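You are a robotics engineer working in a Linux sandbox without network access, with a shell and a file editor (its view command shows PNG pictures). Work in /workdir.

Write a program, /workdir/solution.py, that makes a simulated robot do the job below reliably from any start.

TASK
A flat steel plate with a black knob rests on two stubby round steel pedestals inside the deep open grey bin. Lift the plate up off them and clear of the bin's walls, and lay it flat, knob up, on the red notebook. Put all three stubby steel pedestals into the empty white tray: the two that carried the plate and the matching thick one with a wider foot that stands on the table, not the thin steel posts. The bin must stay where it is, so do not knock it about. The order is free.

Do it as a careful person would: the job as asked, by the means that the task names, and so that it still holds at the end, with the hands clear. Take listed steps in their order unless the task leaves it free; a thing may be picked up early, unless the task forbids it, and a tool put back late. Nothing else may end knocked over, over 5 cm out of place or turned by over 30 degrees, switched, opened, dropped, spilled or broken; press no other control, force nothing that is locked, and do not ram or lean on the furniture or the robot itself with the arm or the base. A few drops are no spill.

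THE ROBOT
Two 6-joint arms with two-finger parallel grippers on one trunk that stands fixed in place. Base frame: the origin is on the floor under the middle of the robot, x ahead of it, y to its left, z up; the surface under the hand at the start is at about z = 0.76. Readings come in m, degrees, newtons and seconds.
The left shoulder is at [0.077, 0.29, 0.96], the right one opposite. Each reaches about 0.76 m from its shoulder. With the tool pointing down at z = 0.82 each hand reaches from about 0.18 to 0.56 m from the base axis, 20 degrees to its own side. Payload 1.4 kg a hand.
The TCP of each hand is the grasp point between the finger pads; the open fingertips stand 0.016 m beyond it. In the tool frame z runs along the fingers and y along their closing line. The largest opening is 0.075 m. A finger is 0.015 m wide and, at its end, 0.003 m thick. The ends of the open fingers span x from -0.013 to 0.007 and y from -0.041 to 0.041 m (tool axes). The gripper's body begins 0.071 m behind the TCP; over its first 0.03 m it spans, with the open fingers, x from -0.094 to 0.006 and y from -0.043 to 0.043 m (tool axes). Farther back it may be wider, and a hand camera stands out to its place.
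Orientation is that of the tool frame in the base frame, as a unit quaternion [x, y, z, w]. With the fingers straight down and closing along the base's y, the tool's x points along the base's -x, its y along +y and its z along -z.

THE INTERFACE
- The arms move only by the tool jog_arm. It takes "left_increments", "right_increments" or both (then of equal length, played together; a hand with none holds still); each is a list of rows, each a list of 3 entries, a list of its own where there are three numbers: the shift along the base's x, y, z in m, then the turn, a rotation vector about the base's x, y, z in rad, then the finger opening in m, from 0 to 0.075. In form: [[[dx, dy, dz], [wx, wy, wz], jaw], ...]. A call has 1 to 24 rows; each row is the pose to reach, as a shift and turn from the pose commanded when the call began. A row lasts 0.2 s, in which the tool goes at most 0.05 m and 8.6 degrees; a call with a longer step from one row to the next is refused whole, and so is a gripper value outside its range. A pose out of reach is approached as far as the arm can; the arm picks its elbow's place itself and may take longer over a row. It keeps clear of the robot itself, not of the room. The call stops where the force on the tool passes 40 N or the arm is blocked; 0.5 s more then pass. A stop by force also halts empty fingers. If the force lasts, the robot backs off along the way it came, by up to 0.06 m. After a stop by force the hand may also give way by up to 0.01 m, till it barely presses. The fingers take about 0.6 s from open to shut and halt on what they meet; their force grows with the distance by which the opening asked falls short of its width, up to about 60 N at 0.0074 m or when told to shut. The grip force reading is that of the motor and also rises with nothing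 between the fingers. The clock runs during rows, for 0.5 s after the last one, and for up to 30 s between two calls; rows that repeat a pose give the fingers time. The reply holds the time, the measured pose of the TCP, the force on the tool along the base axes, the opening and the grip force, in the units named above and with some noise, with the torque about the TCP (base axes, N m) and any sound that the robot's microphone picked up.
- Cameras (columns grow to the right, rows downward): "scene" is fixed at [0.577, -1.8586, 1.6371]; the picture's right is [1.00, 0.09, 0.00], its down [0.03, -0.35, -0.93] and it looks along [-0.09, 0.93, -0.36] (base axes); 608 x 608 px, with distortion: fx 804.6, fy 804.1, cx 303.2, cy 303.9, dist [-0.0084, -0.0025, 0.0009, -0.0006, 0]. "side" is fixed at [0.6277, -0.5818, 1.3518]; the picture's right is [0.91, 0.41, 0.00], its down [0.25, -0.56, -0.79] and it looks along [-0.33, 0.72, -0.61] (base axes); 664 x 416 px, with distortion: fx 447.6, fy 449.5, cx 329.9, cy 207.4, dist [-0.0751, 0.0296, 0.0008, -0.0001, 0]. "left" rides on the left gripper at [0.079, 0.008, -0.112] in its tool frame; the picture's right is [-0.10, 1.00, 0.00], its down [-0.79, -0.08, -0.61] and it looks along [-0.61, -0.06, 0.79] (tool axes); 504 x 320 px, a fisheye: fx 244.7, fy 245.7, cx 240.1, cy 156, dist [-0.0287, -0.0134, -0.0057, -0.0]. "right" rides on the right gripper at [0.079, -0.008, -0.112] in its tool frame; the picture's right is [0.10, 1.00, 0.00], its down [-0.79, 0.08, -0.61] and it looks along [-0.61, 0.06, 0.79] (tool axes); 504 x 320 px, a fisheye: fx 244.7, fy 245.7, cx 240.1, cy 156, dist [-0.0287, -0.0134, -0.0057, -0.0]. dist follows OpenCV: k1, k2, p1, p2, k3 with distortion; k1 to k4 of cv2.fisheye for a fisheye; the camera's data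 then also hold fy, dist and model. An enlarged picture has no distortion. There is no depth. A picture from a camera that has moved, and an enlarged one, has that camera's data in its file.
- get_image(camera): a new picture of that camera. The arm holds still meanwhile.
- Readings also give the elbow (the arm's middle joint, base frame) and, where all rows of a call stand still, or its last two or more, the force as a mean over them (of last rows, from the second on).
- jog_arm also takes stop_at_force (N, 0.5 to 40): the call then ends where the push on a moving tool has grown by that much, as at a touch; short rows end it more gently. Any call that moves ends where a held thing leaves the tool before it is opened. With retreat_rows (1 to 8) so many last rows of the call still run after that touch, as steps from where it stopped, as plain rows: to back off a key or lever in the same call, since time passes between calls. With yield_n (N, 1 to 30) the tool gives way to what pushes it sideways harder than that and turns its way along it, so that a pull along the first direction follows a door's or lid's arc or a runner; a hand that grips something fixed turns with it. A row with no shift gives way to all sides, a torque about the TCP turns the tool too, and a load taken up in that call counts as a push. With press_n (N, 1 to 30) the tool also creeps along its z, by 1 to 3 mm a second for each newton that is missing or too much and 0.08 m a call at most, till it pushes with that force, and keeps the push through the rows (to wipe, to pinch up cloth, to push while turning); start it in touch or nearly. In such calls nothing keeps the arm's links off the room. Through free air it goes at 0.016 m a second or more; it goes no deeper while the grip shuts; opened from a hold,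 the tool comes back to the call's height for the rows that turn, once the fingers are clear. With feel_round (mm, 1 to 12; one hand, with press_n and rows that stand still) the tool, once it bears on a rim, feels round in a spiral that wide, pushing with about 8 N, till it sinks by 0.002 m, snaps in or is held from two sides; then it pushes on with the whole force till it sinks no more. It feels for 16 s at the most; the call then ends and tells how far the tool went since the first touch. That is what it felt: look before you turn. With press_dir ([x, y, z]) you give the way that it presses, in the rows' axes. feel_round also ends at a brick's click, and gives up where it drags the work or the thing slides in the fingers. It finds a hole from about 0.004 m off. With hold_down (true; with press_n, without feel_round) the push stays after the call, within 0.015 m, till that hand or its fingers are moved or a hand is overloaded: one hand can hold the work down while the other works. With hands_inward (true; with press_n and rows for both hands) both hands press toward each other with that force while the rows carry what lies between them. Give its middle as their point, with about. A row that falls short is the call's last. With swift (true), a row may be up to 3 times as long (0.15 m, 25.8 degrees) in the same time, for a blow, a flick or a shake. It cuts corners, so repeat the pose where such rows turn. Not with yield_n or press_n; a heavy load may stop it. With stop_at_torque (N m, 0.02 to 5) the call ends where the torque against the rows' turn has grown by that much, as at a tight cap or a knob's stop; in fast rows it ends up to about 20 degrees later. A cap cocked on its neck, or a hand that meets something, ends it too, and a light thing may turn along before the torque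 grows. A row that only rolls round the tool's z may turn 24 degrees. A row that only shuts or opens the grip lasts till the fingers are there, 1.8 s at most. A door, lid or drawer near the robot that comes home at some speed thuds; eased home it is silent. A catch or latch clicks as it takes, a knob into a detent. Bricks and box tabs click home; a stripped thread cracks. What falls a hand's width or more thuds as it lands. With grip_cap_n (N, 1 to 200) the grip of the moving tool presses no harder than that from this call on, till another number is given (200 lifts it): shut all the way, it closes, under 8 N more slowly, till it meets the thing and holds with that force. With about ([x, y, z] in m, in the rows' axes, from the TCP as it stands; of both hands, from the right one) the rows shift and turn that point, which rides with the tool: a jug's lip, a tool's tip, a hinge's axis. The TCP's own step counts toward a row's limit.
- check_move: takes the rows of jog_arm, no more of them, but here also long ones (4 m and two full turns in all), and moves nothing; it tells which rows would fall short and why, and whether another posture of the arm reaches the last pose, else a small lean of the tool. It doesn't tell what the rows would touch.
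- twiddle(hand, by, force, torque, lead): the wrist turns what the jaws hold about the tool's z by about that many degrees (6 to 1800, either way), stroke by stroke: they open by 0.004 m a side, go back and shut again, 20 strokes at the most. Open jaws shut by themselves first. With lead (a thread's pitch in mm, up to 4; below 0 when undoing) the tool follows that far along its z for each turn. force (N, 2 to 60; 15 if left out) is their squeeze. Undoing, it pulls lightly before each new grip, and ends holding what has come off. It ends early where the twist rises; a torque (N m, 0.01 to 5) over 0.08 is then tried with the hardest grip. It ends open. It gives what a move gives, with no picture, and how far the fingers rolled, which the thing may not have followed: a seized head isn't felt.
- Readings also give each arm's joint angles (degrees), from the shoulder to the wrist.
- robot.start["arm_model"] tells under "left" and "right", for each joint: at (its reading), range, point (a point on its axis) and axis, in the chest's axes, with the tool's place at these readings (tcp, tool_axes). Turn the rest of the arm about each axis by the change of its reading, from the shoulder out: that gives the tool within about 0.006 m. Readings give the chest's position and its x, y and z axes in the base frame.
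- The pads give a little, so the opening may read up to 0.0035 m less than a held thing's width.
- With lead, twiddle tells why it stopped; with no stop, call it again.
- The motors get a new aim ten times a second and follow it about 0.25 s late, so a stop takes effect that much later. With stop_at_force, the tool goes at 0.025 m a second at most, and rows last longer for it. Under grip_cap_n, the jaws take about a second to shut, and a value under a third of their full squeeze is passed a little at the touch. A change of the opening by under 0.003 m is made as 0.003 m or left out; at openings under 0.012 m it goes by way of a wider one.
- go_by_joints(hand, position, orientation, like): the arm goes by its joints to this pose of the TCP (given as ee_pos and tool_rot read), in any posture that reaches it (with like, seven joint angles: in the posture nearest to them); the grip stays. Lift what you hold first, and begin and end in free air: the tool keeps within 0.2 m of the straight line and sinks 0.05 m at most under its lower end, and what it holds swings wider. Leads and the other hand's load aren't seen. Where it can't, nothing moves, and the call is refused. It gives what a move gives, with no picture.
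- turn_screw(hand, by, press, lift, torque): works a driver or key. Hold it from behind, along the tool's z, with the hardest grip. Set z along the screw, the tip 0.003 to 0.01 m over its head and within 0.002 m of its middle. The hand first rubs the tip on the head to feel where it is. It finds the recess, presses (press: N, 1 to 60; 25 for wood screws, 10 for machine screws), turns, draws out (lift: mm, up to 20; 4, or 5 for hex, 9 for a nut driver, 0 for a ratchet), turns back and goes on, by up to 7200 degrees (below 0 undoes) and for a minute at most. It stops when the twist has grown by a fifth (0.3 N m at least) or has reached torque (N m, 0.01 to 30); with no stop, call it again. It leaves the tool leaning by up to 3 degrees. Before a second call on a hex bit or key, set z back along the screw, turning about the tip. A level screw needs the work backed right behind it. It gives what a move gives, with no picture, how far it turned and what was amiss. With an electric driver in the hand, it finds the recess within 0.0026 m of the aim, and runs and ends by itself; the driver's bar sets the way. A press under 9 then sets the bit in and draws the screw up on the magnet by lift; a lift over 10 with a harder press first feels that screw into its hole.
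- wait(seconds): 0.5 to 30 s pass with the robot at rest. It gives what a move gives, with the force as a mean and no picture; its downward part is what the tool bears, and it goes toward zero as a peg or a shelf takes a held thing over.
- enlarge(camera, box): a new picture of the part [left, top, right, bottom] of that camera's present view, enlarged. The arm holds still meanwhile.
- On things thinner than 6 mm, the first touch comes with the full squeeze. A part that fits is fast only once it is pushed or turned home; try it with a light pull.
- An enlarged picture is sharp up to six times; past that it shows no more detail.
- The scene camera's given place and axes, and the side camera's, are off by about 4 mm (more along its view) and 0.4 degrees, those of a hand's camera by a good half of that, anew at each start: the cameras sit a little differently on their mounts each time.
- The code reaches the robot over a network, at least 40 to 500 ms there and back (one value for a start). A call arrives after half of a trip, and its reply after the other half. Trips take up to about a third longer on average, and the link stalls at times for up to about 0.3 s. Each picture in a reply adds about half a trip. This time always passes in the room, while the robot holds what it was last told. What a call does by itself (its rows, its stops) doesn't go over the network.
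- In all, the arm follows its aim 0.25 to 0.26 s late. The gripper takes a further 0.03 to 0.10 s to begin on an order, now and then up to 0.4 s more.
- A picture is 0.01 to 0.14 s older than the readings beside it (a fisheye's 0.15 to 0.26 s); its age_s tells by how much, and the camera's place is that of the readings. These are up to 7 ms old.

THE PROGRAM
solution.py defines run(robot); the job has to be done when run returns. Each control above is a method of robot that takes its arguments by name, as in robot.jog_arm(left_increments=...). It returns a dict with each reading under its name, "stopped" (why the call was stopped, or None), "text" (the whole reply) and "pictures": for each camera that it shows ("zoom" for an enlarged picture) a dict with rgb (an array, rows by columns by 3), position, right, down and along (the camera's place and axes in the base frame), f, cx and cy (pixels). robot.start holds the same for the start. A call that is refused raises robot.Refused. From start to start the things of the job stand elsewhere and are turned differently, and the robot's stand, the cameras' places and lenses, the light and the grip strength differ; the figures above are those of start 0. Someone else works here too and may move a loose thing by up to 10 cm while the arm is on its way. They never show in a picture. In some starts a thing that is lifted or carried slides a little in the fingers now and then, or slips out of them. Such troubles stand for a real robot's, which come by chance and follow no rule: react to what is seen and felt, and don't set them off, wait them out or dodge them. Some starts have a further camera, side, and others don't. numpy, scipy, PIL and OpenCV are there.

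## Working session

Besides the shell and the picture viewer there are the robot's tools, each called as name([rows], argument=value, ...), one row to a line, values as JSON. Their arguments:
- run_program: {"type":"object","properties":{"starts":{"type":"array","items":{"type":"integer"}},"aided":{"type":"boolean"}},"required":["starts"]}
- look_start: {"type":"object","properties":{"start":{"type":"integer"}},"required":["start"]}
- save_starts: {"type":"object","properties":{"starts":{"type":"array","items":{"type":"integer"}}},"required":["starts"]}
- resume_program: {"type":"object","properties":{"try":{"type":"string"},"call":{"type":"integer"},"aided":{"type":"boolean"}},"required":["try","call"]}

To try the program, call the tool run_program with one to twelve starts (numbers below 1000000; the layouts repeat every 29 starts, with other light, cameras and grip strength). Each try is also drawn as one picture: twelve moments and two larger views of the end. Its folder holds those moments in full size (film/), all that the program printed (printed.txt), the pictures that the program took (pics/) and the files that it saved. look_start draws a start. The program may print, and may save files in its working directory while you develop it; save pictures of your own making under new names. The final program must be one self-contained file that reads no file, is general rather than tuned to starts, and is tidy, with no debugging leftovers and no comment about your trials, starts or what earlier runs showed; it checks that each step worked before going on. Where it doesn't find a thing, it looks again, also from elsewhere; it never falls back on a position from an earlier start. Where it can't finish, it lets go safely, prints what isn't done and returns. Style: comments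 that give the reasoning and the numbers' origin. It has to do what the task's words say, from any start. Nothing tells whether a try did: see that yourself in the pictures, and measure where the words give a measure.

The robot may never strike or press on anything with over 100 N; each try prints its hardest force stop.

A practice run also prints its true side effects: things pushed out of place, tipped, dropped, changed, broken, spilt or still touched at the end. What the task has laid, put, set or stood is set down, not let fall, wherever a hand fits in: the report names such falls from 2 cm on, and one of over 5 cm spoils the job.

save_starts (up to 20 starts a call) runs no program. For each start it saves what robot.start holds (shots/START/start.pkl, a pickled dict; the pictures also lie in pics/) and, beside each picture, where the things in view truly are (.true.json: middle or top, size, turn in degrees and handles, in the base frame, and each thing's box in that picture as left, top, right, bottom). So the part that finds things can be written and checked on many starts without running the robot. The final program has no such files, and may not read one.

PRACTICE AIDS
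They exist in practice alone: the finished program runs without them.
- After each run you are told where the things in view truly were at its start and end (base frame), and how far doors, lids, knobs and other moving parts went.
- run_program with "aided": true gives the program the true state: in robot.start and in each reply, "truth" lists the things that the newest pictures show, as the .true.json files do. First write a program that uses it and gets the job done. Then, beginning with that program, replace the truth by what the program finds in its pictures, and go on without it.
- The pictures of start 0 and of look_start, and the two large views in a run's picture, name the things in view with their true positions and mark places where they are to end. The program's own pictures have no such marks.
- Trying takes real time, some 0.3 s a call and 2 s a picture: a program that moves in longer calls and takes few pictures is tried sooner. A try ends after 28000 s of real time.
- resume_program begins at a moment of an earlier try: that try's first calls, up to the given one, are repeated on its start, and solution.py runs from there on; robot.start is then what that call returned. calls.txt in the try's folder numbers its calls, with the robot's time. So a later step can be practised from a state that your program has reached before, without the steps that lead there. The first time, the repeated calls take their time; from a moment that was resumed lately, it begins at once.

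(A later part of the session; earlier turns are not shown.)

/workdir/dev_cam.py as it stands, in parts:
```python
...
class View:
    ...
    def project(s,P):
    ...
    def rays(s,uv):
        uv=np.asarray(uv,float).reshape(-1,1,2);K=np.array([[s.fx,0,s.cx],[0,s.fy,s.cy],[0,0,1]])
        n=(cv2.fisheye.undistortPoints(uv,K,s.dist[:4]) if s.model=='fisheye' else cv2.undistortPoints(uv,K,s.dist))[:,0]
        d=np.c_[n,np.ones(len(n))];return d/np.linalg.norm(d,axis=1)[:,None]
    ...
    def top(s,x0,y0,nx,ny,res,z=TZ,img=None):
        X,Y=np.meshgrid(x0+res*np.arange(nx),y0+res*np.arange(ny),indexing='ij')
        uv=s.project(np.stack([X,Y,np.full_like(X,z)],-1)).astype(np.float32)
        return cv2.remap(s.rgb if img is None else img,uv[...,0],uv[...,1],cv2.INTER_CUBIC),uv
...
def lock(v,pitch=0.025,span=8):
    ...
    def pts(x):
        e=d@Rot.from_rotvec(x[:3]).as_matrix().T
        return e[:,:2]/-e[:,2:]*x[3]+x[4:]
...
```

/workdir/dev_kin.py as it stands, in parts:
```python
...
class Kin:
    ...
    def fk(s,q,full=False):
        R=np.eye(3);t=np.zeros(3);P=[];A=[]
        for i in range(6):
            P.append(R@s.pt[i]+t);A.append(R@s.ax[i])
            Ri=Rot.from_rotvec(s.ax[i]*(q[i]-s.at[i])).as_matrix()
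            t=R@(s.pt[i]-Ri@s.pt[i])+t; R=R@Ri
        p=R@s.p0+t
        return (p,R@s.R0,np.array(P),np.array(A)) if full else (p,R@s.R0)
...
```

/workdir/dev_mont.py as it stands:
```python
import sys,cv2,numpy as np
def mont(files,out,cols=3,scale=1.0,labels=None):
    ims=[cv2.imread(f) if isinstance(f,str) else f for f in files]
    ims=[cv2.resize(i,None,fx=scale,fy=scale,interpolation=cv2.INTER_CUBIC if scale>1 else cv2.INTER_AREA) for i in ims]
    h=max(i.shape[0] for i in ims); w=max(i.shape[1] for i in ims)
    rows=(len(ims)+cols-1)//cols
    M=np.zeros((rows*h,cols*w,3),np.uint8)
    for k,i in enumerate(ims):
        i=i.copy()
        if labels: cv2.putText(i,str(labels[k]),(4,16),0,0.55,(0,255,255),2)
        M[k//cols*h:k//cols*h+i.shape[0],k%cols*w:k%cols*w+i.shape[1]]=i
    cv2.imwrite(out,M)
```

View /workdir/v/a.png

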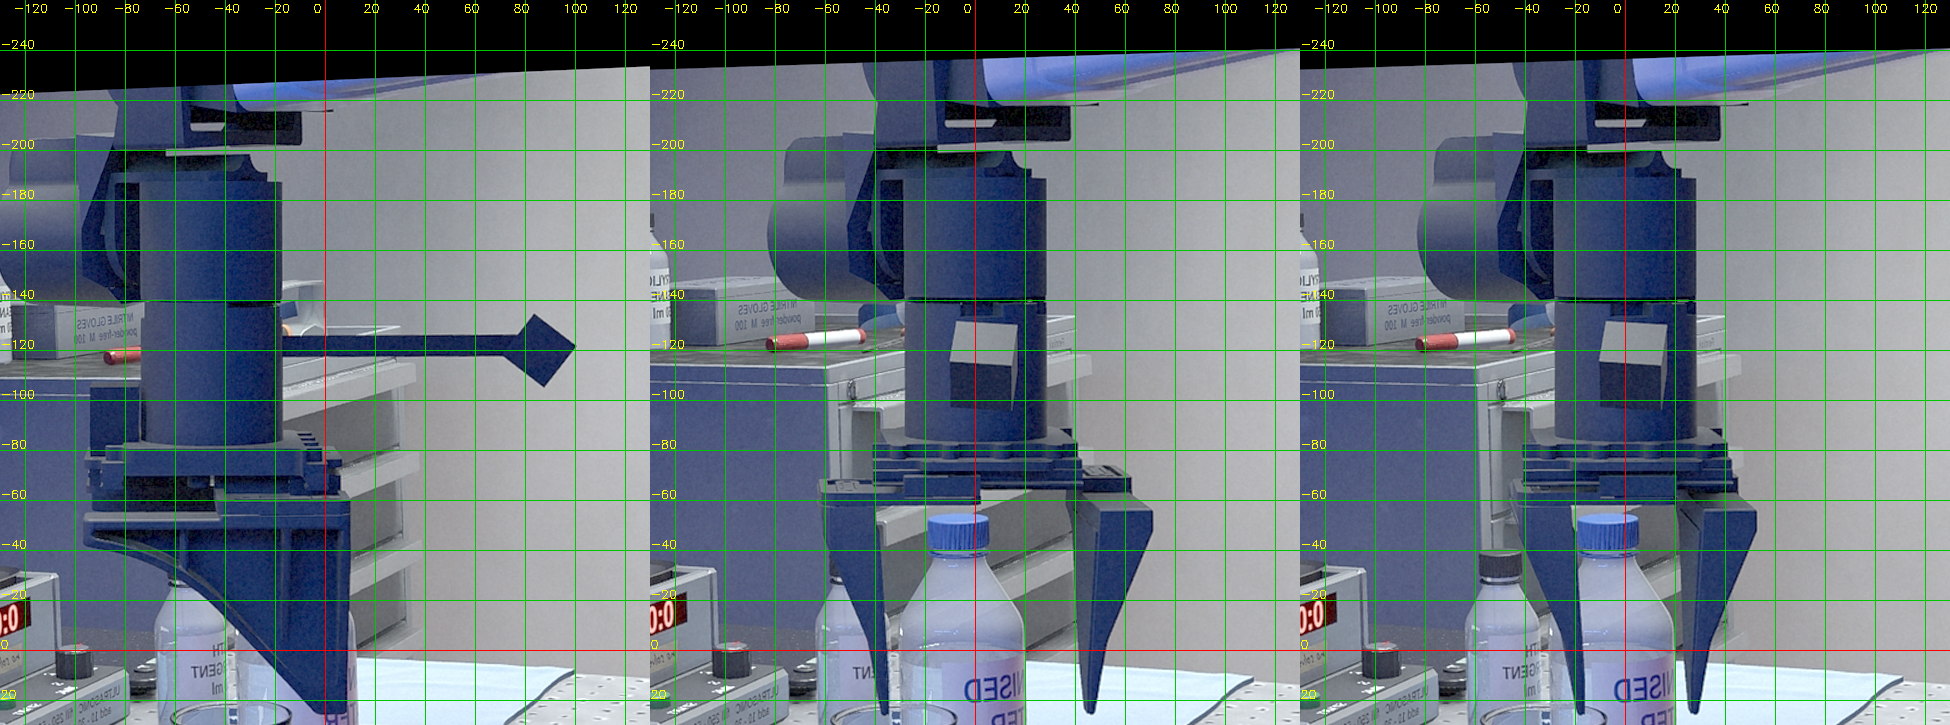

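```bash
cd /workdir && cat > dev_t4.py <<'EOF'
from dev_cam import *
from dev_kin import *
import sys
np.set_printoptions(precision=2,suppress=True,linewidth=200,formatter={'float':lambda x:'%6.2f'%x})
wrap=lambda x:(x+0.0125)%0.025-0.0125
for s in (1,18):
  LOG=pickle.load(open(f'runs/004_start{s}/log.pkl','rb'));st=pickle.load(open(f'shots/{s}/start.pkl','rb'))
  for side in ('right','left'):
    K=Kin(st,side);D=[]
    for o in LOG:
        if 'left_ee_pos' in o: last=o
        if side in o.get('pictures',{}):
            v=View(o['pictures'][side]);L=lock(v)
            if L is None or L['n']<40: print('skip',L and L['n']);continue
            q=np.radians(last[side+'_joint angles'])[K.idx]
            tcp=np.array(last[side+'_ee_pos']);Rt=Rot.from_quat(last[side+'_tool_rot']).as_matrix()
            E=Rot.from_rotvec(L['w']).as_matrix()
            d=L['c']+E@(tcp-v.c)-tcp;d[:2]=wrap(d[:2]+0.0125)
            p,R,P,A=K.fk(q,True)
            D.append((q,d,L['w'],tcp,Rt,P,A,p-tcp,np.degrees(Rot.from_matrix(R@Rt.T).as_rotvec()),np.array(last[side+'_ft_force'])))
    print(s,side,len(D),'fk-vs-reading max mm',np.abs([x[7] for x in D]).max(0)*1e3,np.abs([x[8] for x in D]).max(0))
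    print(' raw d mean/std',np.mean([x[1] for x in D],0)*1e3,np.std([x[1] for x in D],0)*1e3,' w',np.degrees(np.mean([x[2] for x in D],0)),np.degrees(np.std([x[2] for x in D],0)))
    for name in ('joints','joints+cam','joints+cam+base','joints+cam+base+sag','cam+base'):
        Js=[];ys=[]
        for q,d,w,tcp,Rt,P,A,_,_,F in D:
            Jq=np.r_[np.cross(A,tcp-P).T,A.T*0.15];cols=[];pri=[]
            if 'joints' in name: cols.append(Jq);pri+=[0.05]*6
            if 'cam' in name: cols.append(np.block([[Rt,np.zeros((3,3))],[np.zeros((3,3)),0.15*Rt]]));pri+=[0.003]*3+[0.005 if 'joints' in name else 0.05]*3
            if 'base' in name: cols.append(np.block([[np.eye(3),np.zeros((3,3))],[np.zeros((3,3)),0.15*np.eye(3)]]));pri+=[0.01]*3+[0.01 if 'joints' in name else 0.05]*3
            if 'sag' in name:
                tau=np.cross(A,tcp-0.15*Rt[:,2]-P)[:,2];cols.append(Jq*tau);pri+=[0.05]*6
            Js.append(np.hstack(cols));ys.append(np.r_[d,0.15*w])
        J=np.vstack(Js);y=np.concatenate(ys);pri=np.array(pri)
        x=np.linalg.solve(J.T@J/1e-6+np.diag(1/pri**2),J.T@y/1e-6)
        r=(y-J@x).reshape(-1,6)
        print('  %-22s'%name,'res mm',r[:,:3].std(0)*1e3,'deg',np.degrees(r[:,3:].std(0)/0.15),'dq',np.degrees(x[:6]) if 'joints' in name else '', x[6:9]*1e3)
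EOF
python3 dev_t4.py; head -30 runs/004_start18/moves.txt
```

```text
1 right 26 fk-vs-reading max mm [  0.62   0.68   0.64] [  0.13   0.16   0.18]
 raw d mean/std [ -0.06  -1.01  -0.96] [  2.22   1.23   1.36]  w [ -1.27  -1.21  -4.16] [  0.67   1.09   0.28]
  joints                 res mm [  0.92   1.20   1.28] deg [  0.20   0.11   0.17] dq [  0.51  -0.53   1.01  -0.95   2.24   4.53] []
  joints+cam             res mm [  0.68   0.83   1.23] deg [  0.22   0.12   0.17] dq [  0.58  -0.55   0.55  -0.40   2.26   4.58] [ -0.38  -0.71   2.32]
  joints+cam+base        res mm [  0.55   0.84   0.92] deg [  0.11   0.11   0.16] dq [  0.56   0.15  -0.16   0.11   2.05   4.46] [ -1.16  -0.59   0.27]
  joints+cam+base+sag    res mm [  0.53   0.81   0.85] deg [  0.13   0.12   0.16] dq [  0.58  -0.75   0.27   0.06   2.07   4.49] [ -1.07  -0.64   0.46]
  cam+base               res mm [  0.67   0.92   1.27] deg [  0.14   0.42   0.30] dq  [  0.16  -2.77  -1.28]
1 left 22 fk-vs-reading max mm [  0.64   0.37   0.59] [  0.14   0.16   0.15]
 raw d mean/std [  2.83   1.06  -1.19] [  1.62   1.38   0.90]  w [  2.71  -0.74  -1.42] [  0.20   0.76   0.37]
  joints                 res mm [  1.33   1.76   0.59] deg [  0.16   0.20   0.13] dq [  0.84   0.71  -0.67   0.18   2.45  -1.47] []
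  joints+cam             res mm [  0.87   1.25   0.59] deg [  0.16   0.12   0.14] dq [  0.95   0.31   0.40  -0.51   2.25  -1.36] [ -3.19   0.93  -1.43]
  joints+cam+base        res mm [  0.54   0.72   0.47] deg [  0.08   0.14   0.12] dq [  0.57   0.20  -0.37   0.87   2.07  -1.72] [ -2.70   1.03  -2.01]
  joints+cam+base+sag    res mm [  0.52   0.71   0.42] deg [  0.06   0.13   0.12] dq [  0.66  -0.46  -0.25   0.81   2.19  -1.62] [ -2.43   1.16  -1.32]
  cam+base               res mm [  0.74   0.82   0.84] deg [  0.17   0.57   0.26] dq  [  1.26  -0.85  -5.01]
18 right 22 fk-vs-reading max mm [  0.47   0.75   0.56] [  0.11   0.19   0.15]
 raw d mean/std [ -1.95   0.71   2.65] [  2.75   2.27   1.12]  w [  0.70  -1.27  -3.05] [  0.42   0.74   0.22]
  joints                 res mm [  1.07   1.82   1.87] deg [  0.24   0.13   0.15] dq [  0.12  -1.40   1.43  -1.16   0.32   3.36] []
  joints+cam             res mm [  0.80   1.07   1.63] deg [  0.28   0.13   0.15] dq [ -0.00  -1.10   1.09  -1.08   0.25   3.13] [  1.74   1.31  -0.88]
  joints+cam+base        res mm [  0.50   0.79   1.07] deg [  0.16   0.10   0.14] dq [ -0.09   0.06   0.39  -1.21   0.01   3.10] [  0.26   1.43  -4.22]
  joints+cam+base+sag    res mm [  0.50   0.79   1.03] deg [  0.18   0.10   0.14] dq [ -0.07  -0.54   0.67  -1.25   0.03   3.13] [  0.27   1.38  -4.22]
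  cam+base               res mm [  0.60   1.01   1.27] deg [  0.09   0.10   0.14] dq  [ -0.38  -0.97  -0.67]
skip 24
18 left 21 fk-vs-reading max mm [  0.62   0.63   0.57] [  0.13   0.14   0.12]
 raw d mean/std [ -4.15   1.11   9.22] [  4.56   7.69   3.96]  w [ -2.70  -6.36  -0.51] [  1.68   0.79   0.16]
  joints                 res mm [  5.09   7.59   8.09] deg [  0.28   0.17   0.14] dq [  0.03  -6.29   6.76  -6.28  -0.42  -0.47] []
  joints+cam             res mm [  4.80   7.42   6.85] deg [  1.00   0.52   0.14] dq [  0.10  -4.75   3.07  -3.05  -0.64  -0.18] [  4.77   2.55   5.75]
  joints+cam+base        res mm [  4.82   7.02   4.54] deg [  1.12   0.23   0.23] dq [  0.39  -2.40  -0.41   0.18  -1.73  -0.84] [ -2.72  -0.08  -4.98]
  joints+cam+base+sag    res mm [  4.65   6.03   2.61] deg [  0.78   0.82   0.16] dq [  1.57 -12.44   6.11  -0.59   0.33   0.14] [ -1.64   1.04  -3.00]
  cam+base               res mm [  4.66   7.63   3.86] deg [  1.54   0.80   0.16] dq  [ -4.32   1.45   5.13]
left cmd [0.25 0.4  1.  ] err [-0.002   0.0013 -0.0029] [0.11 0.34 0.23] None 2.4 [-0.3, -0.8, -1.6]
right cmd [ 0.44  -0.197  0.942] err [-0.0017 -0.0015  0.0016] [ 0.39 -0.22  0.38] None 5.9 [-4.2, -2.8, -1.6]
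right cmd [ 0.501 -0.069  0.984] err [-0.0015 -0.0032  0.0021] [-0.19 -0.29 -0.37] None 10.0 [-4.1, -3.8, -1.4]
right cmd [ 0.479 -0.299  0.991] err [-0.0015  0.0004  0.0017] [ 0.13 -0.16  0.38] None 14.0 [-5.4, -0.1, -2.1]
right cmd [0.339 0.028 0.972] err [0.0005 0.0007 0.0032] [ 0.11 -0.41 -0.1 ] None 17.7 [-4.0, -4.7, -1.9]
right cmd [ 0.306 -0.253  0.98 ] err [ 0.0027 -0.0016 -0.0001] [-0.39 -0.45 -0.31] None 20.9 [1.9, 0.4, 1.1]
right cmd [ 0.451 -0.152  0.948] err [-0.0006 -0.0024 -0.0001] [ 0.23 -0.38 -0.24] None 23.5 [-4.7, -2.6, -2.8]
right cmd [ 0.368 -0.115  0.993] err [ 0.0012 -0.0009 -0.0052] [-0.02  0.4  -0.34] None 25.9 [2.9, 0.6, -0.7]
right cmd [ 0.426 -0.178  0.976] err [-0.0011  0.0014  0.0009] [ 0.15 -0.09  0.52] None 30.4 [-1.0, -0.5, 0.0]
right cmd [ 0.496 -0.214  0.977] err [-0.0001  0.002   0.0036] [ 0.47 -0.07  0.7 ] None 33.1 [-6.1, -2.7, -2.5]
right cmd [ 0.333 -0.129  0.988] err [ 0.0019 -0.0012 -0.0022] [-0.4   0.15 -0.48] None 35.8 [3.9, 2.0, 0.9]
right cmd [ 0.389 -0.225  0.945] err [-0.0006  0.0018  0.0014] [-0.35 -0.12 -0.33] None 39.1 [0.6, 0.6, 1.6]
right cmd [ 0.394 -0.064  1.   ] err [ 0.0006 -0.0006  0.0019] [-0.01 -0.52 -0.69] None 42.4 [-3.8, -3.5, -2.0]
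right cmd [ 0.467 -0.111  0.972] err [-0.001   0.0009  0.0029] [ 0.29 -0.08  0.73] None 44.6 [-6.0, -2.8, -2.6]
right cmd [ 0.511 -0.243  0.998] err [ 0.0006 -0.0015  0.0043] [-0.35 -0.73 -0.5 ] None 46.9 [-2.6, -0.4, -0.1]
right cmd [ 0.406 -0.212  0.988] err [-0.0004  0.0011 -0.0007] [0.22 0.22 0.36] None 49.0 [4.6, 1.5, 1.0]
right cmd [ 0.376 -0.136  0.998] err [-0.0002 -0.0005  0.0011] [ 0.3  -0.06  0.17] None 52.3 [-4.8, -3.2, -2.1]
right cmd [0.353 0.037 0.954] err [-0.0014 -0.002   0.0019] [ 0.05 -0.04  0.35] None 56.0 [-4.6, -5.2, -2.5]
right cmd [ 0.5   -0.284  0.989] err [-0.0007  0.0013 -0.0043] [-0.26  0.97 -0.34] None 59.7 [-2.4, 0.3, -1.5]
right cmd [ 0.302 -0.161  0.945] err [ 0.0034 -0.0007 -0.001 ] [-0.37 -0.03 -0.22] None 62.5 [3.9, 2.1, 1.7]
right cmd [ 0.384 -0.137  0.969] err [-0.0002 -0.001   0.0012] [-0.29 -0.37 -0.38] None 65.6 [-1.4, -0.7, -1.2]
right cmd [ 0.368 -0.197  0.992] err [ 0.0022  0.0029 -0.0018] [ 0.45 -0.16  0.76] None 67.5 [3.9, 1.1, 0.8]
right cmd [ 0.479 -0.046  0.998] err [ 0.0005 -0.0012  0.0072] [-0.13 -1.2  -0.07] None 70.2 [2.4, 0.4, 2.6]
right cmd [ 0.479 -0.046  0.998] err [-0.0012 -0.0013 -0.0026] [0.17 0.19 0.38] None 73.9 [-1.5, -2.1, -1.1]
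right cmd [ 0.27 -0.42  1.  ] err [0.0001 0.0006 0.0001] [-0.23 -0.34 -0.46] None 77.9 [-1.3, 0.9, -1.7]
left cmd [0.472 0.041 0.948] err [-0.0009  0.0004  0.0062] [-0.26 -0.32 -0.13] None 82.0 [-2.4, 2.9, -0.4]
left cmd [0.333 0.096 0.995] err [ 0.0054 -0.0037 -0.001 ] [-0.07 -0.3   0.33] None 84.4 [2.6, -2.2, 2.3]
left cmd [0.339 0.145 0.971] err [ 0.0004 -0.0003  0.0006] [ 0.34 -0.14  0.4 ] None 87.9 [0.0, -1.4, 0.5]
left cmd [0.364 0.019 0.98 ] err [-0.0023  0.0013  0.0016] [-0.46 -0.07 -0.32] None 90.2 [-2.7, 3.0, -1.5]
left cmd [0.42  0.306 0.944] err [-0.0013  0.0011  0.0028] [ 0.38 -0.22  0.27] None 93.5 [-0.7, -0.9, 1.9]
```

```bash
cd /workdir && cat > dev_t5.py <<'EOF'
from dev_cam import *
from dev_kin import *
import sys
np.set_printoptions(precision=2,suppress=True,linewidth=200,formatter={'float':lambda x:'%6.2f'%x})
wrap=lambda x:(x+0.0125)%0.025-0.0125
for s,side in ((18,'left'),(18,'right')):
    LOG=pickle.load(open(f'runs/004_start{s}/log.pkl','rb'));st=pickle.load(open(f'shots/{s}/start.pkl','rb'))
    K=Kin(st,side);Js=[];ys=[]
    pri=np.array([0.015,0.015,0.015,0.04,0.04,0.06]+[0.003]*3+[0.005]*3+[0.02,0.02,0.01]+[0.02]*3);x=np.zeros(18)
    for o in [st]+LOG:
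        if 'left_ee_pos' in o: last=o
        if side in o.get('pictures',{}):
            v=View(o['pictures'][side]);L=lock(v,span=10)
            if L is None or L['n']<40: print('skip',L and L['n']);continue
            q=np.radians(last[side+'_joint angles'])[K.idx]
            tcp=np.array(last[side+'_ee_pos']);Rt=Rot.from_quat(last[side+'_tool_rot']).as_matrix()
            E=Rot.from_rotvec(L['w']).as_matrix()
            p,R,P,A=K.fk(q,True)
            J=np.hstack([np.r_[np.cross(A,tcp-P).T,A.T*0.15],np.block([[Rt,np.zeros((3,3))],[np.zeros((3,3)),0.15*Rt]]),np.block([[np.eye(3),-np.cross(np.eye(3),tcp-[.4,0,.76]).T*-1],[np.zeros((3,3)),0.15*np.eye(3)]])])
            pr=J@x
            d=L['c']+E@(tcp-v.c)-tcp;d[:2]=pr[:2]+wrap(d[:2]+0.0125-pr[:2])
            y=np.r_[d,0.15*L['w']];Js.append(J);ys.append(y)
            print(L['n'],d*1e3,np.degrees(L['w']),'innov',(y-pr)[:3]*1e3,np.degrees((y-pr)[3:]/.15))
            JJ=np.vstack(Js);yy=np.concatenate(ys)
            x=np.linalg.solve(JJ.T@JJ/1e-6+np.diag(1/pri**2),JJ.T@yy/1e-6)
    print(np.degrees(x[:6]),x[6:9]*1e3,np.degrees(x[9:12]),x[12:15]*1e3,np.degrees(x[15:]))
EOF
python3 dev_t5.py
```

```text
163 [ -1.26  -6.50   1.04] [ -2.18  -7.09  -0.45] innov [ -1.26  -6.50   1.04] [ -2.18  -7.09  -0.45]
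108 [ -7.73 -13.40   9.53] [ -3.90  -5.69  -0.53] innov [ -3.11  -0.78  -5.52] [ -0.25   0.32  -0.01]
104 [ -7.95 -16.51   9.22] [ -4.38  -5.67  -0.39] innov [  0.71  -2.11   2.94] [ -0.27  -0.28   0.24]
skip 27
52 [ -8.71 -16.25   9.05] [ -4.85  -5.21  -0.37] innov [ -0.26   1.77   0.42] [  0.03  -0.04   0.17]
134 [ -2.45   1.66  12.38] [  0.01  -7.23  -0.65] innov [ -1.32  -1.66  -0.99] [ -0.08   0.16  -0.12]
103 [ -4.31 -12.72   3.08] [ -3.72  -6.19  -0.37] innov [  0.32   0.88   1.09] [  0.03  -0.18  -0.03]
163 [ -2.11  -7.02   9.70] [ -1.37  -7.07  -0.75] innov [ -0.03  -1.97   0.34] [ -0.13  -0.28  -0.29]
115 [ -3.49  -8.72   4.78] [ -2.89  -6.77  -0.44] innov [ -0.33   1.42  -0.88] [  0.01  -0.24  -0.00]
75 [-11.46 -15.40  14.90] [ -4.40  -5.33  -0.44] innov [ -0.67  -0.38  -0.20] [ -0.02   0.08   0.18]
128 [ -3.48   3.02  13.34] [  0.33  -7.38  -0.66] innov [  0.21  -0.01   0.05] [  0.14  -0.08  -0.07]
41 [ -1.40  -2.70   8.60] [ -1.54  -7.04  -0.35] innov [  0.22  -0.38  -0.54] [  0.27  -0.00   0.09]
103 [ -6.97 -16.04   6.70] [ -4.08  -5.82  -0.43] innov [  0.71  -0.28   0.18] [ -0.06  -0.12   0.00]
156 [ -2.84  -4.81  12.16] [ -0.93  -7.26  -0.66] innov [ -0.25  -1.49  -0.24] [  0.02  -0.14  -0.10]
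157 [ -3.40 -10.20  -1.88] [ -3.39  -6.47  -0.28] innov [  0.09   0.61  -0.51] [  0.00  -0.17   0.02]
141 [ -3.80  -4.61  13.08] [ -1.10  -7.16  -0.87] innov [ -0.89  -1.10  -0.33] [ -0.11  -0.04  -0.29]
139 [ -3.39  -6.21   9.20] [ -1.46  -6.80  -0.40] innov [  0.15   1.05  -0.91] [ -0.06   0.01   0.08]
83 [ -3.47  -4.40  15.28] [ -1.52  -6.93  -0.78] innov [  1.18  -0.65   0.81] [ -0.02   0.17  -0.17]
114 [ -9.96 -16.96   6.71] [ -5.17  -5.12  -0.36] innov [ -0.03   0.78   0.22] [ -0.15  -0.20   0.14]
102 [-13.01 -19.79   8.68] [ -4.66  -4.97  -0.76] innov [ -1.53  -1.67  -0.61] [  0.06   0.01  -0.26]
142 [ -3.49  -9.29   8.10] [ -2.29  -6.83  -0.60] innov [ -0.31  -0.67  -1.16] [  0.04  -0.07  -0.07]
102 [ -7.45 -15.51   9.39] [ -4.42  -5.72  -0.36] innov [  0.30  -0.14   0.40] [ -0.11  -0.08   0.20]
51 [ -2.21  -3.85  11.63] [ -1.45  -7.17  -0.55] innov [ -0.50  -1.64   0.40] [  0.16  -0.10  -0.00]
[  0.09  -0.05  -0.81  -5.79  -0.48  -0.52] [  0.55   0.05  -3.89] [  0.13  -0.25   0.00] [-25.55   2.31  -2.12] [  0.11  -0.36   0.23]
252 [ -0.88  -1.28   0.81] [ -0.01  -1.94  -3.17] innov [ -0.88  -1.28   0.81] [ -0.01  -1.94  -3.17]
199 [  3.28   0.68   2.19] [  0.77  -2.88  -3.02] innov [  0.85   0.71  -0.40] [ -0.62  -0.34  -0.13]
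159 [ -3.66   0.87   3.20] [  1.89  -0.85  -2.75] innov [ -3.49  -0.16  -1.29] [ -0.37   0.23  -0.22]
249 [  2.86   1.62   3.39] [  0.73  -2.70  -2.73] innov [  0.10   1.40  -0.09] [  0.09   0.12   0.25]
146 [ -0.61   4.76   0.07] [  0.90  -1.60  -3.22] innov [  1.66   2.61  -0.08] [ -0.10  -0.26  -0.08]
181 [ -3.91   0.65   3.54] [  1.04  -1.10  -3.00] innov [ -0.96   0.92   1.85] [ -0.12  -0.08  -0.06]
113 [ -3.53  -0.63   3.06] [  0.79  -0.79  -3.21] innov [ -0.30  -0.15  -0.14] [ -0.18   0.07  -0.18]
80 [ -4.23  -0.77   2.39] [  0.33  -0.88  -3.31] innov [ -0.11   0.55   0.74] [ -0.11  -0.04  -0.10]
187 [ -0.30   3.66   3.18] [  0.85  -1.58  -2.98] innov [ -0.36   1.27   0.20] [  0.01   0.03   0.20]
261 [  2.05   3.67   3.03] [  1.01  -2.74  -2.66] innov [ -0.24   1.64  -0.19] [  0.05  -0.02   0.23]
147 [  2.53   1.47   1.60] [  0.04  -1.53  -3.35] innov [  1.06  -1.41  -0.20] [ -0.18  -0.25  -0.10]
204 [ -2.93   2.12   2.70] [  0.63  -1.45  -3.03] innov [ -1.09   0.88   0.09] [  0.01  -0.09   0.16]
85 [ -4.93  -1.71   1.59] [  0.54  -0.84  -3.32] innov [ -0.47  -0.57  -0.21] [  0.10  -0.23  -0.22]
131 [ -4.36   1.10   2.47] [  0.72  -0.90  -2.98] innov [ -0.34   1.50  -0.47] [  0.07   0.01   0.15]
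113 [ -3.28  -4.22   4.29] [  0.57  -0.04  -2.84] innov [  0.97  -0.11   0.23] [ -0.05   0.19   0.00]
102 [ -4.25  -0.58   3.36] [  0.22  -1.17  -3.20] innov [ -0.38   1.07   0.68] [ -0.13  -0.00   0.01]
188 [ -1.76   2.64   2.01] [  0.60  -1.30  -3.31] innov [  0.78  -0.25   0.11] [  0.02  -0.02  -0.11]
104 [  2.55   2.37   0.34] [  0.54  -1.51  -3.32] innov [  0.68  -0.89  -0.17] [ -0.00  -0.01  -0.08]
175 [ -2.11   2.07   5.02] [  1.65  -1.51  -2.69] innov [ -0.05   0.58   0.26] [  0.08   0.25   0.08]
171 [ -3.14   1.79   1.98] [  0.53  -1.28  -3.27] innov [ -0.03  -0.25   0.75] [ -0.05  -0.09  -0.06]
47 [ -4.07  -2.27   3.55] [  0.08  -0.02  -2.76] innov [ -0.17   1.23   1.17] [ -0.23   0.05   0.13]
75 [ -4.90  -0.33   3.18] [  0.42  -0.77  -2.93] innov [ -0.72   1.18   0.48] [ -0.08  -0.15   0.15]
92 [ -3.07  -2.96   3.01] [  0.37  -0.27  -3.09] innov [  1.36  -1.09  -0.09] [ -0.16  -0.18  -0.22]
[ -0.09   0.70   0.31  -1.33  -0.34   3.06] [  0.27   1.34  -4.81] [  0.02   0.02   0.01] [  0.66  -3.51   3.17] [ -0.14  -1.25  -0.09]
```

```bash
cd /workdir && (sed '/^if __name__/,$d' dev_kin.py; cat dev_head.py; cat <<'EOF'
def run(robot):
    T={t['name']:t for t in robot.start['truth'] if 'centre' in t}
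    LOG.append(robot.start)
    for cam in ('scene',):
        sc=robot.start['pictures'][cam]
        for n,r in (('bath lid',0.04),('tall pedestal',0.04),('parts bin',0.16),('drying tray',0.11)):
            Q=np.array(T[n]['centre'])-sc['position'];d=Q@sc['along'];u=sc['cx']+sc['f']*(Q@sc['right'])/d;v=sc['cy']+sc['f']*(Q@sc['down'])/d;h=r*sc['f']/d
            try: LOG.append(robot.enlarge(camera=cam,box=[int(max(u-h,0)),int(max(v-h,0)),int(min(u+h,607)),int(min(v+h,607))]))
            except robot.Refused as e: print(e)
    pickle.dump(LOG,open('log.pkl','wb'))
EOF
) > solution.py
```

```text
(no output)
```

run_program(starts=[5,3], aided=true)

```text
start 5: the program ran to its end; ended at 1 s after 4 calls; force stops 0; side effects: none; picture: runs/005_start5/film.png
truly, at the start (base frame, m): bath lid middle [0.55, -0.155, 0.816], turned -90.0 degrees; notebook middle [0.564, 0.248, 0.766], turned -24.0 degrees; drying tray top [0.56, 0.05, 0.761], turned 0.0 degrees; tall pedestal middle [0.421, -0.004, 0.779], turned -8.0 degrees; parts bin middle [0.55, -0.15, 0.822], turned 0.0 degrees; drying tray middle [0.56, 0.05, 0.769], turned 0.0 degrees; long optical post middle [0.71, -0.17, 0.803], turned -90.0 degrees; post rack middle [0.71, -0.23, 0.773], turned -90.0 degrees; upper mirror knob middle [0.717, -0.382, 0.862], turned to 0.0 degrees (shut 0.0, open 120.0); thumbscrew middle [0.708, -0.063, 0.775], turned -90.0 degrees; lid middle [0.735, 0.235, 0.943], turned -90.0 degrees; thumbscrew middle [0.732, -0.086, 0.775], turned -90.0 degrees; screw tray middle [0.72, -0.05, 0.771], turned -90.0 degrees; thumbscrew middle [0.708, -0.017, 0.775], turned -90.0 degrees; lid middle [0.72, 0.06, 0.81], turned -90.0 degrees
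truly, at the end (base frame, m): bath lid middle [0.55, -0.155, 0.816], turned -90.0 degrees; notebook middle [0.564, 0.248, 0.766], turned -24.0 degrees; drying tray top [0.56, 0.05, 0.761], turned 0.0 degrees; tall pedestal middle [0.421, -0.004, 0.779], turned -8.0 degrees; parts bin middle [0.55, -0.15, 0.822], turned 0.0 degrees; drying tray middle [0.56, 0.05, 0.769], turned 0.0 degrees; long optical post middle [0.71, -0.17, 0.803], turned -90.0 degrees; post rack middle [0.71, -0.23, 0.773], turned -90.0 degrees; upper mirror knob middle [0.717, -0.382, 0.862], turned to 0.0 degrees (shut 0.0, open 120.0); thumbscrew middle [0.708, -0.063, 0.775], turned -90.0 degrees; lid middle [0.735, 0.235, 0.943], turned -90.0 degrees; thumbscrew middle [0.732, -0.086, 0.775], turned -90.0 degrees; screw tray middle [0.72, -0.05, 0.771], turned -90.0 degrees; thumbscrew middle [0.708, -0.017, 0.775], turned -90.0 degrees; lid middle [0.72, 0.06, 0.81], turned -90.0 degrees
truly, parts that move: upper mirror knob turns from 0 (shut) to 120 (open) degrees: 0 at the start, 0 to 0 on the way, 0 at the end

start 3: the program ran to its end; ended at 1 s after 4 calls; force stops 0; side effects: none; picture: runs/005_start3/film.png
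truly, at the start (base frame, m): bath lid middle [0.5, -0.155, 0.816], turned -90.0 degrees; notebook middle [0.437, 0.273, 0.766], turned -168.0 degrees; drying tray top [0.51, 0.05, 0.761], turned 0.0 degrees; tall pedestal middle [0.367, 0.046, 0.779], turned -135.0 degrees; drying tray middle [0.51, 0.05, 0.769], turned 0.0 degrees; parts bin middle [0.5, -0.15, 0.822], turned 0.0 degrees; lid middle [0.67, 0.06, 0.81], turned -90.0 degrees; lid middle [0.685, 0.235, 0.943], turned -90.0 degrees; crystal jar middle [0.67, 0.06, 0.786], turned -90.0 degrees; lab beaker middle [0.685, 0.14, 0.807], turned -90.0 degrees; deionised water bottle middle [0.685, 0.235, 0.854], turned -90.0 degrees; thumbscrew middle [0.658, -0.017, 0.775], turned -90.0 degrees; thumbscrew middle [0.658, -0.063, 0.775], turned -90.0 degrees; screw tray middle [0.67, -0.05, 0.771], turned -90.0 degrees; thumbscrew middle [0.682, -0.04, 0.775], turned -90.0 degrees; upper mirror knob middle [0.667, -0.382, 0.862], turned to 0.0 degrees (shut 0.0, open 120.0)
truly, at the end (base frame, m): bath lid middle [0.5, -0.155, 0.816], turned -90.0 degrees; notebook middle [0.437, 0.273, 0.766], turned -168.0 degrees; drying tray top [0.51, 0.05, 0.761], turned 0.0 degrees; tall pedestal middle [0.367, 0.046, 0.779], turned -135.0 degrees; drying tray middle [0.51, 0.05, 0.769], turned 0.0 degrees; parts bin middle [0.5, -0.15, 0.822], turned 0.0 degrees; lid middle [0.67, 0.06, 0.81], turned -90.0 degrees; lid middle [0.685, 0.235, 0.943], turned -90.0 degrees; crystal jar middle [0.67, 0.06, 0.786], turned -90.0 degrees; lab beaker middle [0.685, 0.14, 0.807], turned -90.0 degrees; deionised water bottle middle [0.685, 0.235, 0.854], turned -90.0 degrees; thumbscrew middle [0.658, -0.017, 0.775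], turned -90.0 degrees; thumbscrew middle [0.658, -0.063, 0.775], turned -90.0 degrees; screw tray middle [0.67, -0.05, 0.771], turned -90.0 degrees; upper mirror knob middle [0.667, -0.382, 0.862], turned to 0.0 degrees (shut 0.0, open 120.0); thumbscrew middle [0.682, -0.04, 0.775], turned -90.0 degrees
truly, parts that move: upper mirror knob turns from 0 (shut) to 120 (open) degrees: 0 at the start, 0 to 0 on the way, 0 at the end
```

```bash
cd /workdir && cat > dev_t6.py <<'EOF'
from dev_cam import *
from dev_mont import mont
ims=[]
def elev(z,C,half,res,step):
    d=C-z.c;d/=np.linalg.norm(d);r=np.cross(d,[0,0,1.]);r/=np.linalg.norm(r)
    U,W=np.meshgrid(np.arange(-half,half,res),np.arange(half,-half,-res))
    P=C+U[...,None]*r+W[...,None]*np.array([0,0,1.])
    uv=z.project(P).astype(np.float32)
    im=cv2.remap(z.rgb,uv[...,0],uv[...,1],cv2.INTER_CUBIC)[...,::-1]
    im=(255*(im/255.)**0.6).astype(np.uint8).copy()
    for u in np.arange(-half,half,step):
        x=int((u+half)/res);cv2.line(im,(x,0),(x,25),(0,255,0),1);cv2.line(im,(0,x),(25,x),(0,255,0),1)
    return im
L5=pickle.load(open('runs/005_start5/log.pkl','rb'));L3=pickle.load(open('runs/005_start3/log.pkl','rb'))
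ims.append(elev(View(L5[1]['pictures']['zoom']),np.array([0.55,-0.155,0.816]),0.03,0.00012,0.005))
ims.append(elev(View(L5[2]['pictures']['zoom']),np.array([0.421,-0.004,0.779]),0.03,0.00012,0.005))
ims.append(elev(View(L3[2]['pictures']['zoom']),np.array([0.367,0.046,0.779]),0.03,0.00012,0.005))
g=lambda o:(255*(o['pictures']['zoom']['rgb'][...,::-1]/255.)**0.6).astype(np.uint8)
ims+= [g(L5[3]),g(L3[3]),g(L3[4])]
mont(ims,'v/a.png',3,1.0)
EOF
python3 dev_t6.py
```

```text
(no output)
```

View /workdir/v/a.png

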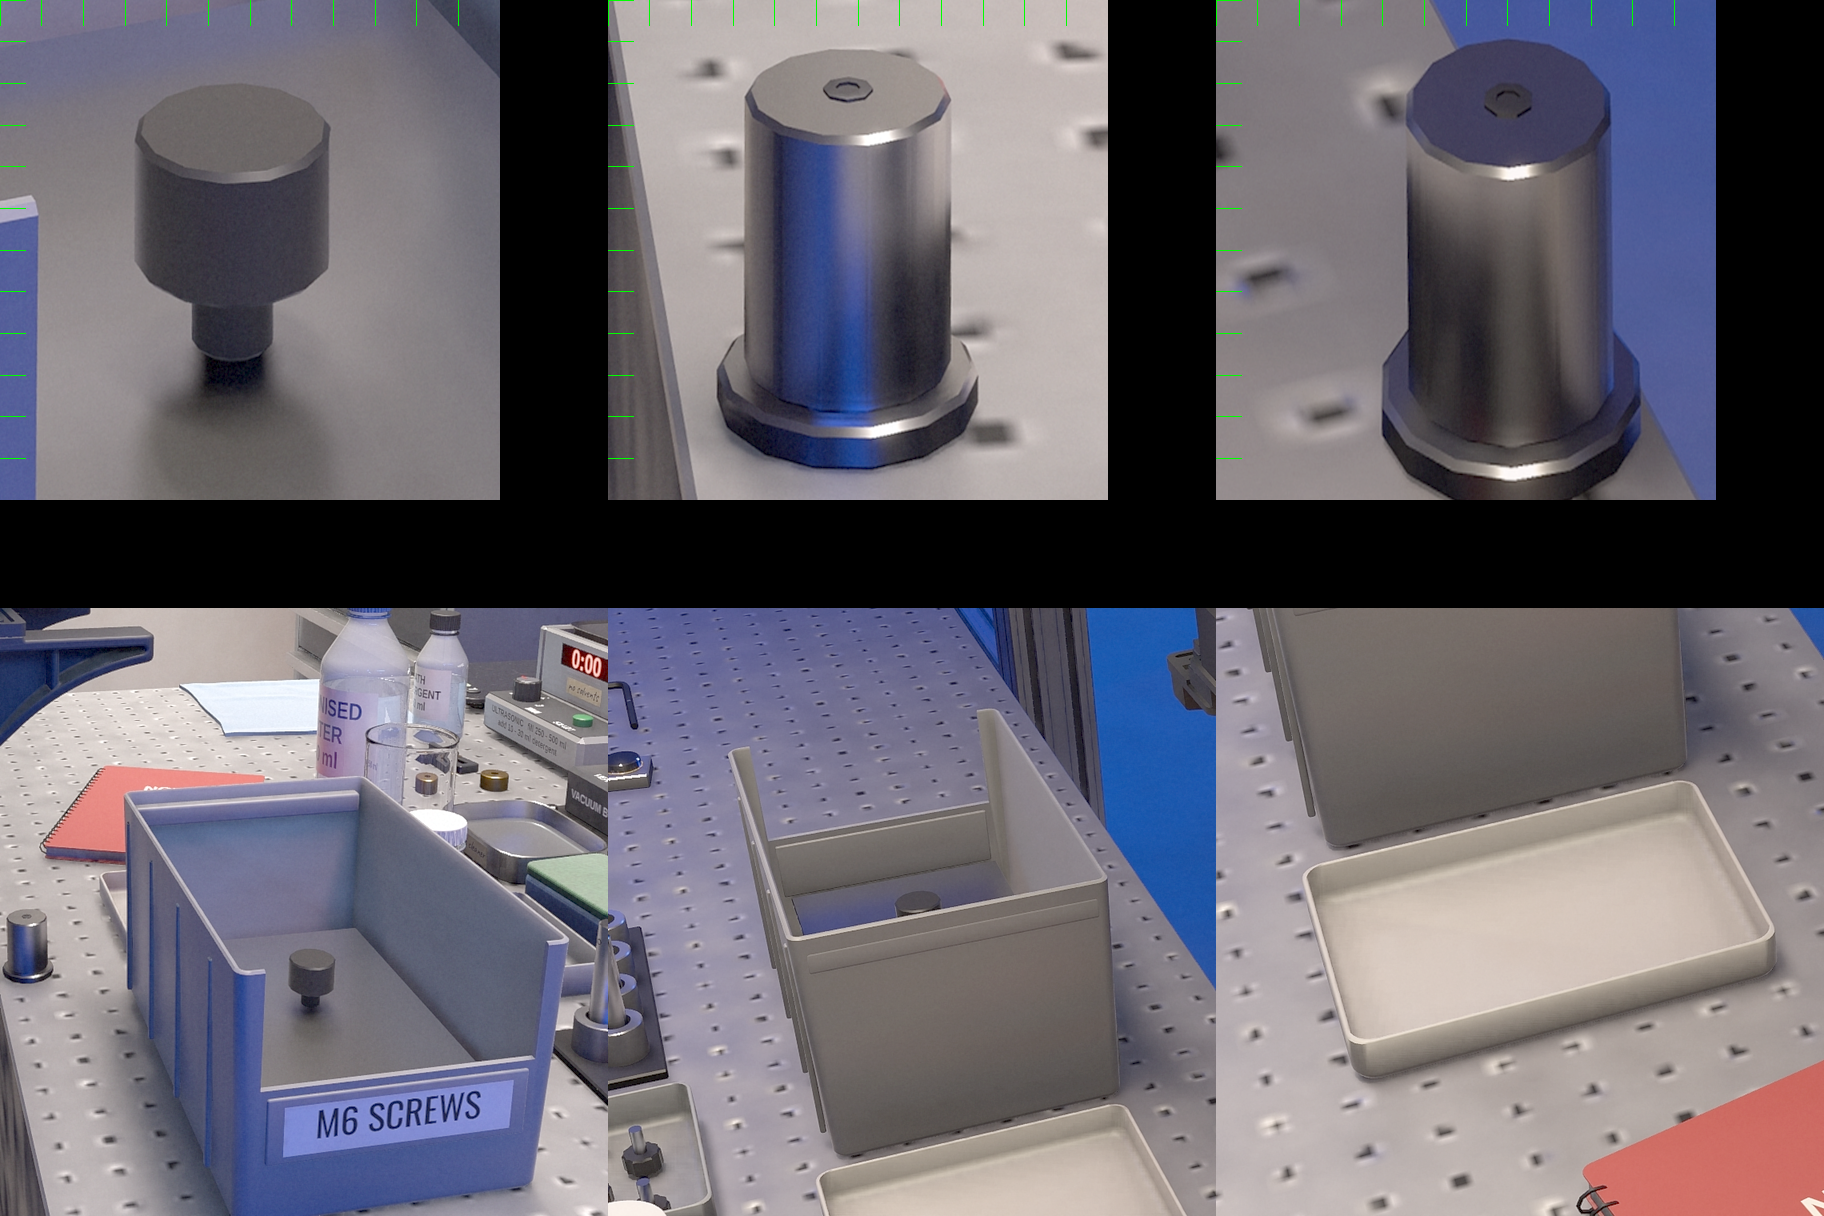

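```bash
cd /workdir && cat > dev_t7.py <<'EOF'
from dev_cam import *
from dev_mont import mont
L5=pickle.load(open('runs/005_start5/log.pkl','rb'));L3=pickle.load(open('runs/005_start3/log.pkl','rb'))
def fit(z,pts,uv):
    # pts(x) -> 3D; free camera shift in the image
    pass
z=View(L5[3]['pictures']['zoom']);B=np.array([0.55,-0.15,0])
# pixel picks (zoom picture coords)
def hitplane(z,uv,axis,val):
    d=z.rays([uv])[0]@z.R.T;return z.c+d*(val-z.c[axis])/d[axis]
for n,uv in dict(topL=(238,365),topR=(567,333),lipL=(264,366),lipR=(547,336),frontL=(262,483),frontR=(534,453),footR=(530,577)).items():
    print(n,((hitplane(z,uv,1,-0.15-0.1175)-B)*1e3).round(1))
for n,uv in dict(backL=(127,186),backR=(364,169),fl=(238,365),fr=(567,333)).items():
    print(n,((hitplane(z,uv,2,0.885)-B)*1e3).round(1))
# top views from locked hand pictures
LOG=pickle.load(open('runs/004_start1/log.pkl','rb'));ims=[]
wrap=lambda x:(x+0.0125)%0.025-0.0125
V=[]
for o in LOG:
    if 'left_ee_pos' in o: last=o
    for side in ('left','right'):
        if side in o.get('pictures',{}):
            v=View(o['pictures'][side]);L=lock(v);tcp=np.array(last[side+'_ee_pos']);E=Rot.from_rotvec(L['w']).as_matrix()
            d=L['c']+E@(tcp-v.c)-tcp;d[:2]=wrap(d[:2]+0.0125)
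            v.c=tcp+d-E@(tcp-v.c);v.R=E@v.R;V.append(v)
def mean_top(x0,y0,nx,ny,z,res=0.0005):
    A=[]
    for v in V:
        T,uv=v.top(x0,y0,nx,ny,res,z);T=T.astype(np.float32)
        g=cv2.GaussianBlur(np.log(T.mean(2)+15),(0,0),1);G=np.hypot(*np.gradient(g))
        G[(uv[...,0]<2)|(uv[...,0]>500)|(uv[...,1]<2)|(uv[...,1]>200)]=np.nan;A.append(np.minimum(G,0.04))
    G=np.nan_to_num(np.nanmean(A,0));im=cv2.cvtColor((G/G.max()*255).astype(np.uint8),cv2.COLOR_GRAY2BGR)
    for k in range(0,max(nx,ny),20): cv2.line(im,(k,0),(k,12 if k%100 else 25),(0,255,0));cv2.line(im,(0,k),(12 if k%100 else 25,k),(0,255,0))
    return im
import warnings;warnings.simplefilter('ignore')
ims=[mean_top(0.35,-0.3,400,600,z) for z in (0.885,0.804,0.826,0.76)]+[mean_top(0.28,-0.05,560,600,z) for z in (0.778,0.798)]
mont(ims,'v/a.png',3,1.0,['rim','plate','front','foot','tray','ped'])
EOF
python3 dev_t7.py
```

```text
topL [ -75.6 -117.5  887.2]
topR [  67.8 -117.5  886.9]
lipL [ -64.8 -117.5  885.6]
lipR [  58.7 -117.5  886.4]
frontL [ -64.  -117.5  832.3]
frontR [  58.3 -117.5  831.1]
footR [  62.7 -117.5  768. ]
backL [-74.6 110.9 885. ]
backR [ 69.8 112.4 885. ]
fl [ -74.4 -113.5  885. ]
fr [  70.1 -114.   885. ]
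```

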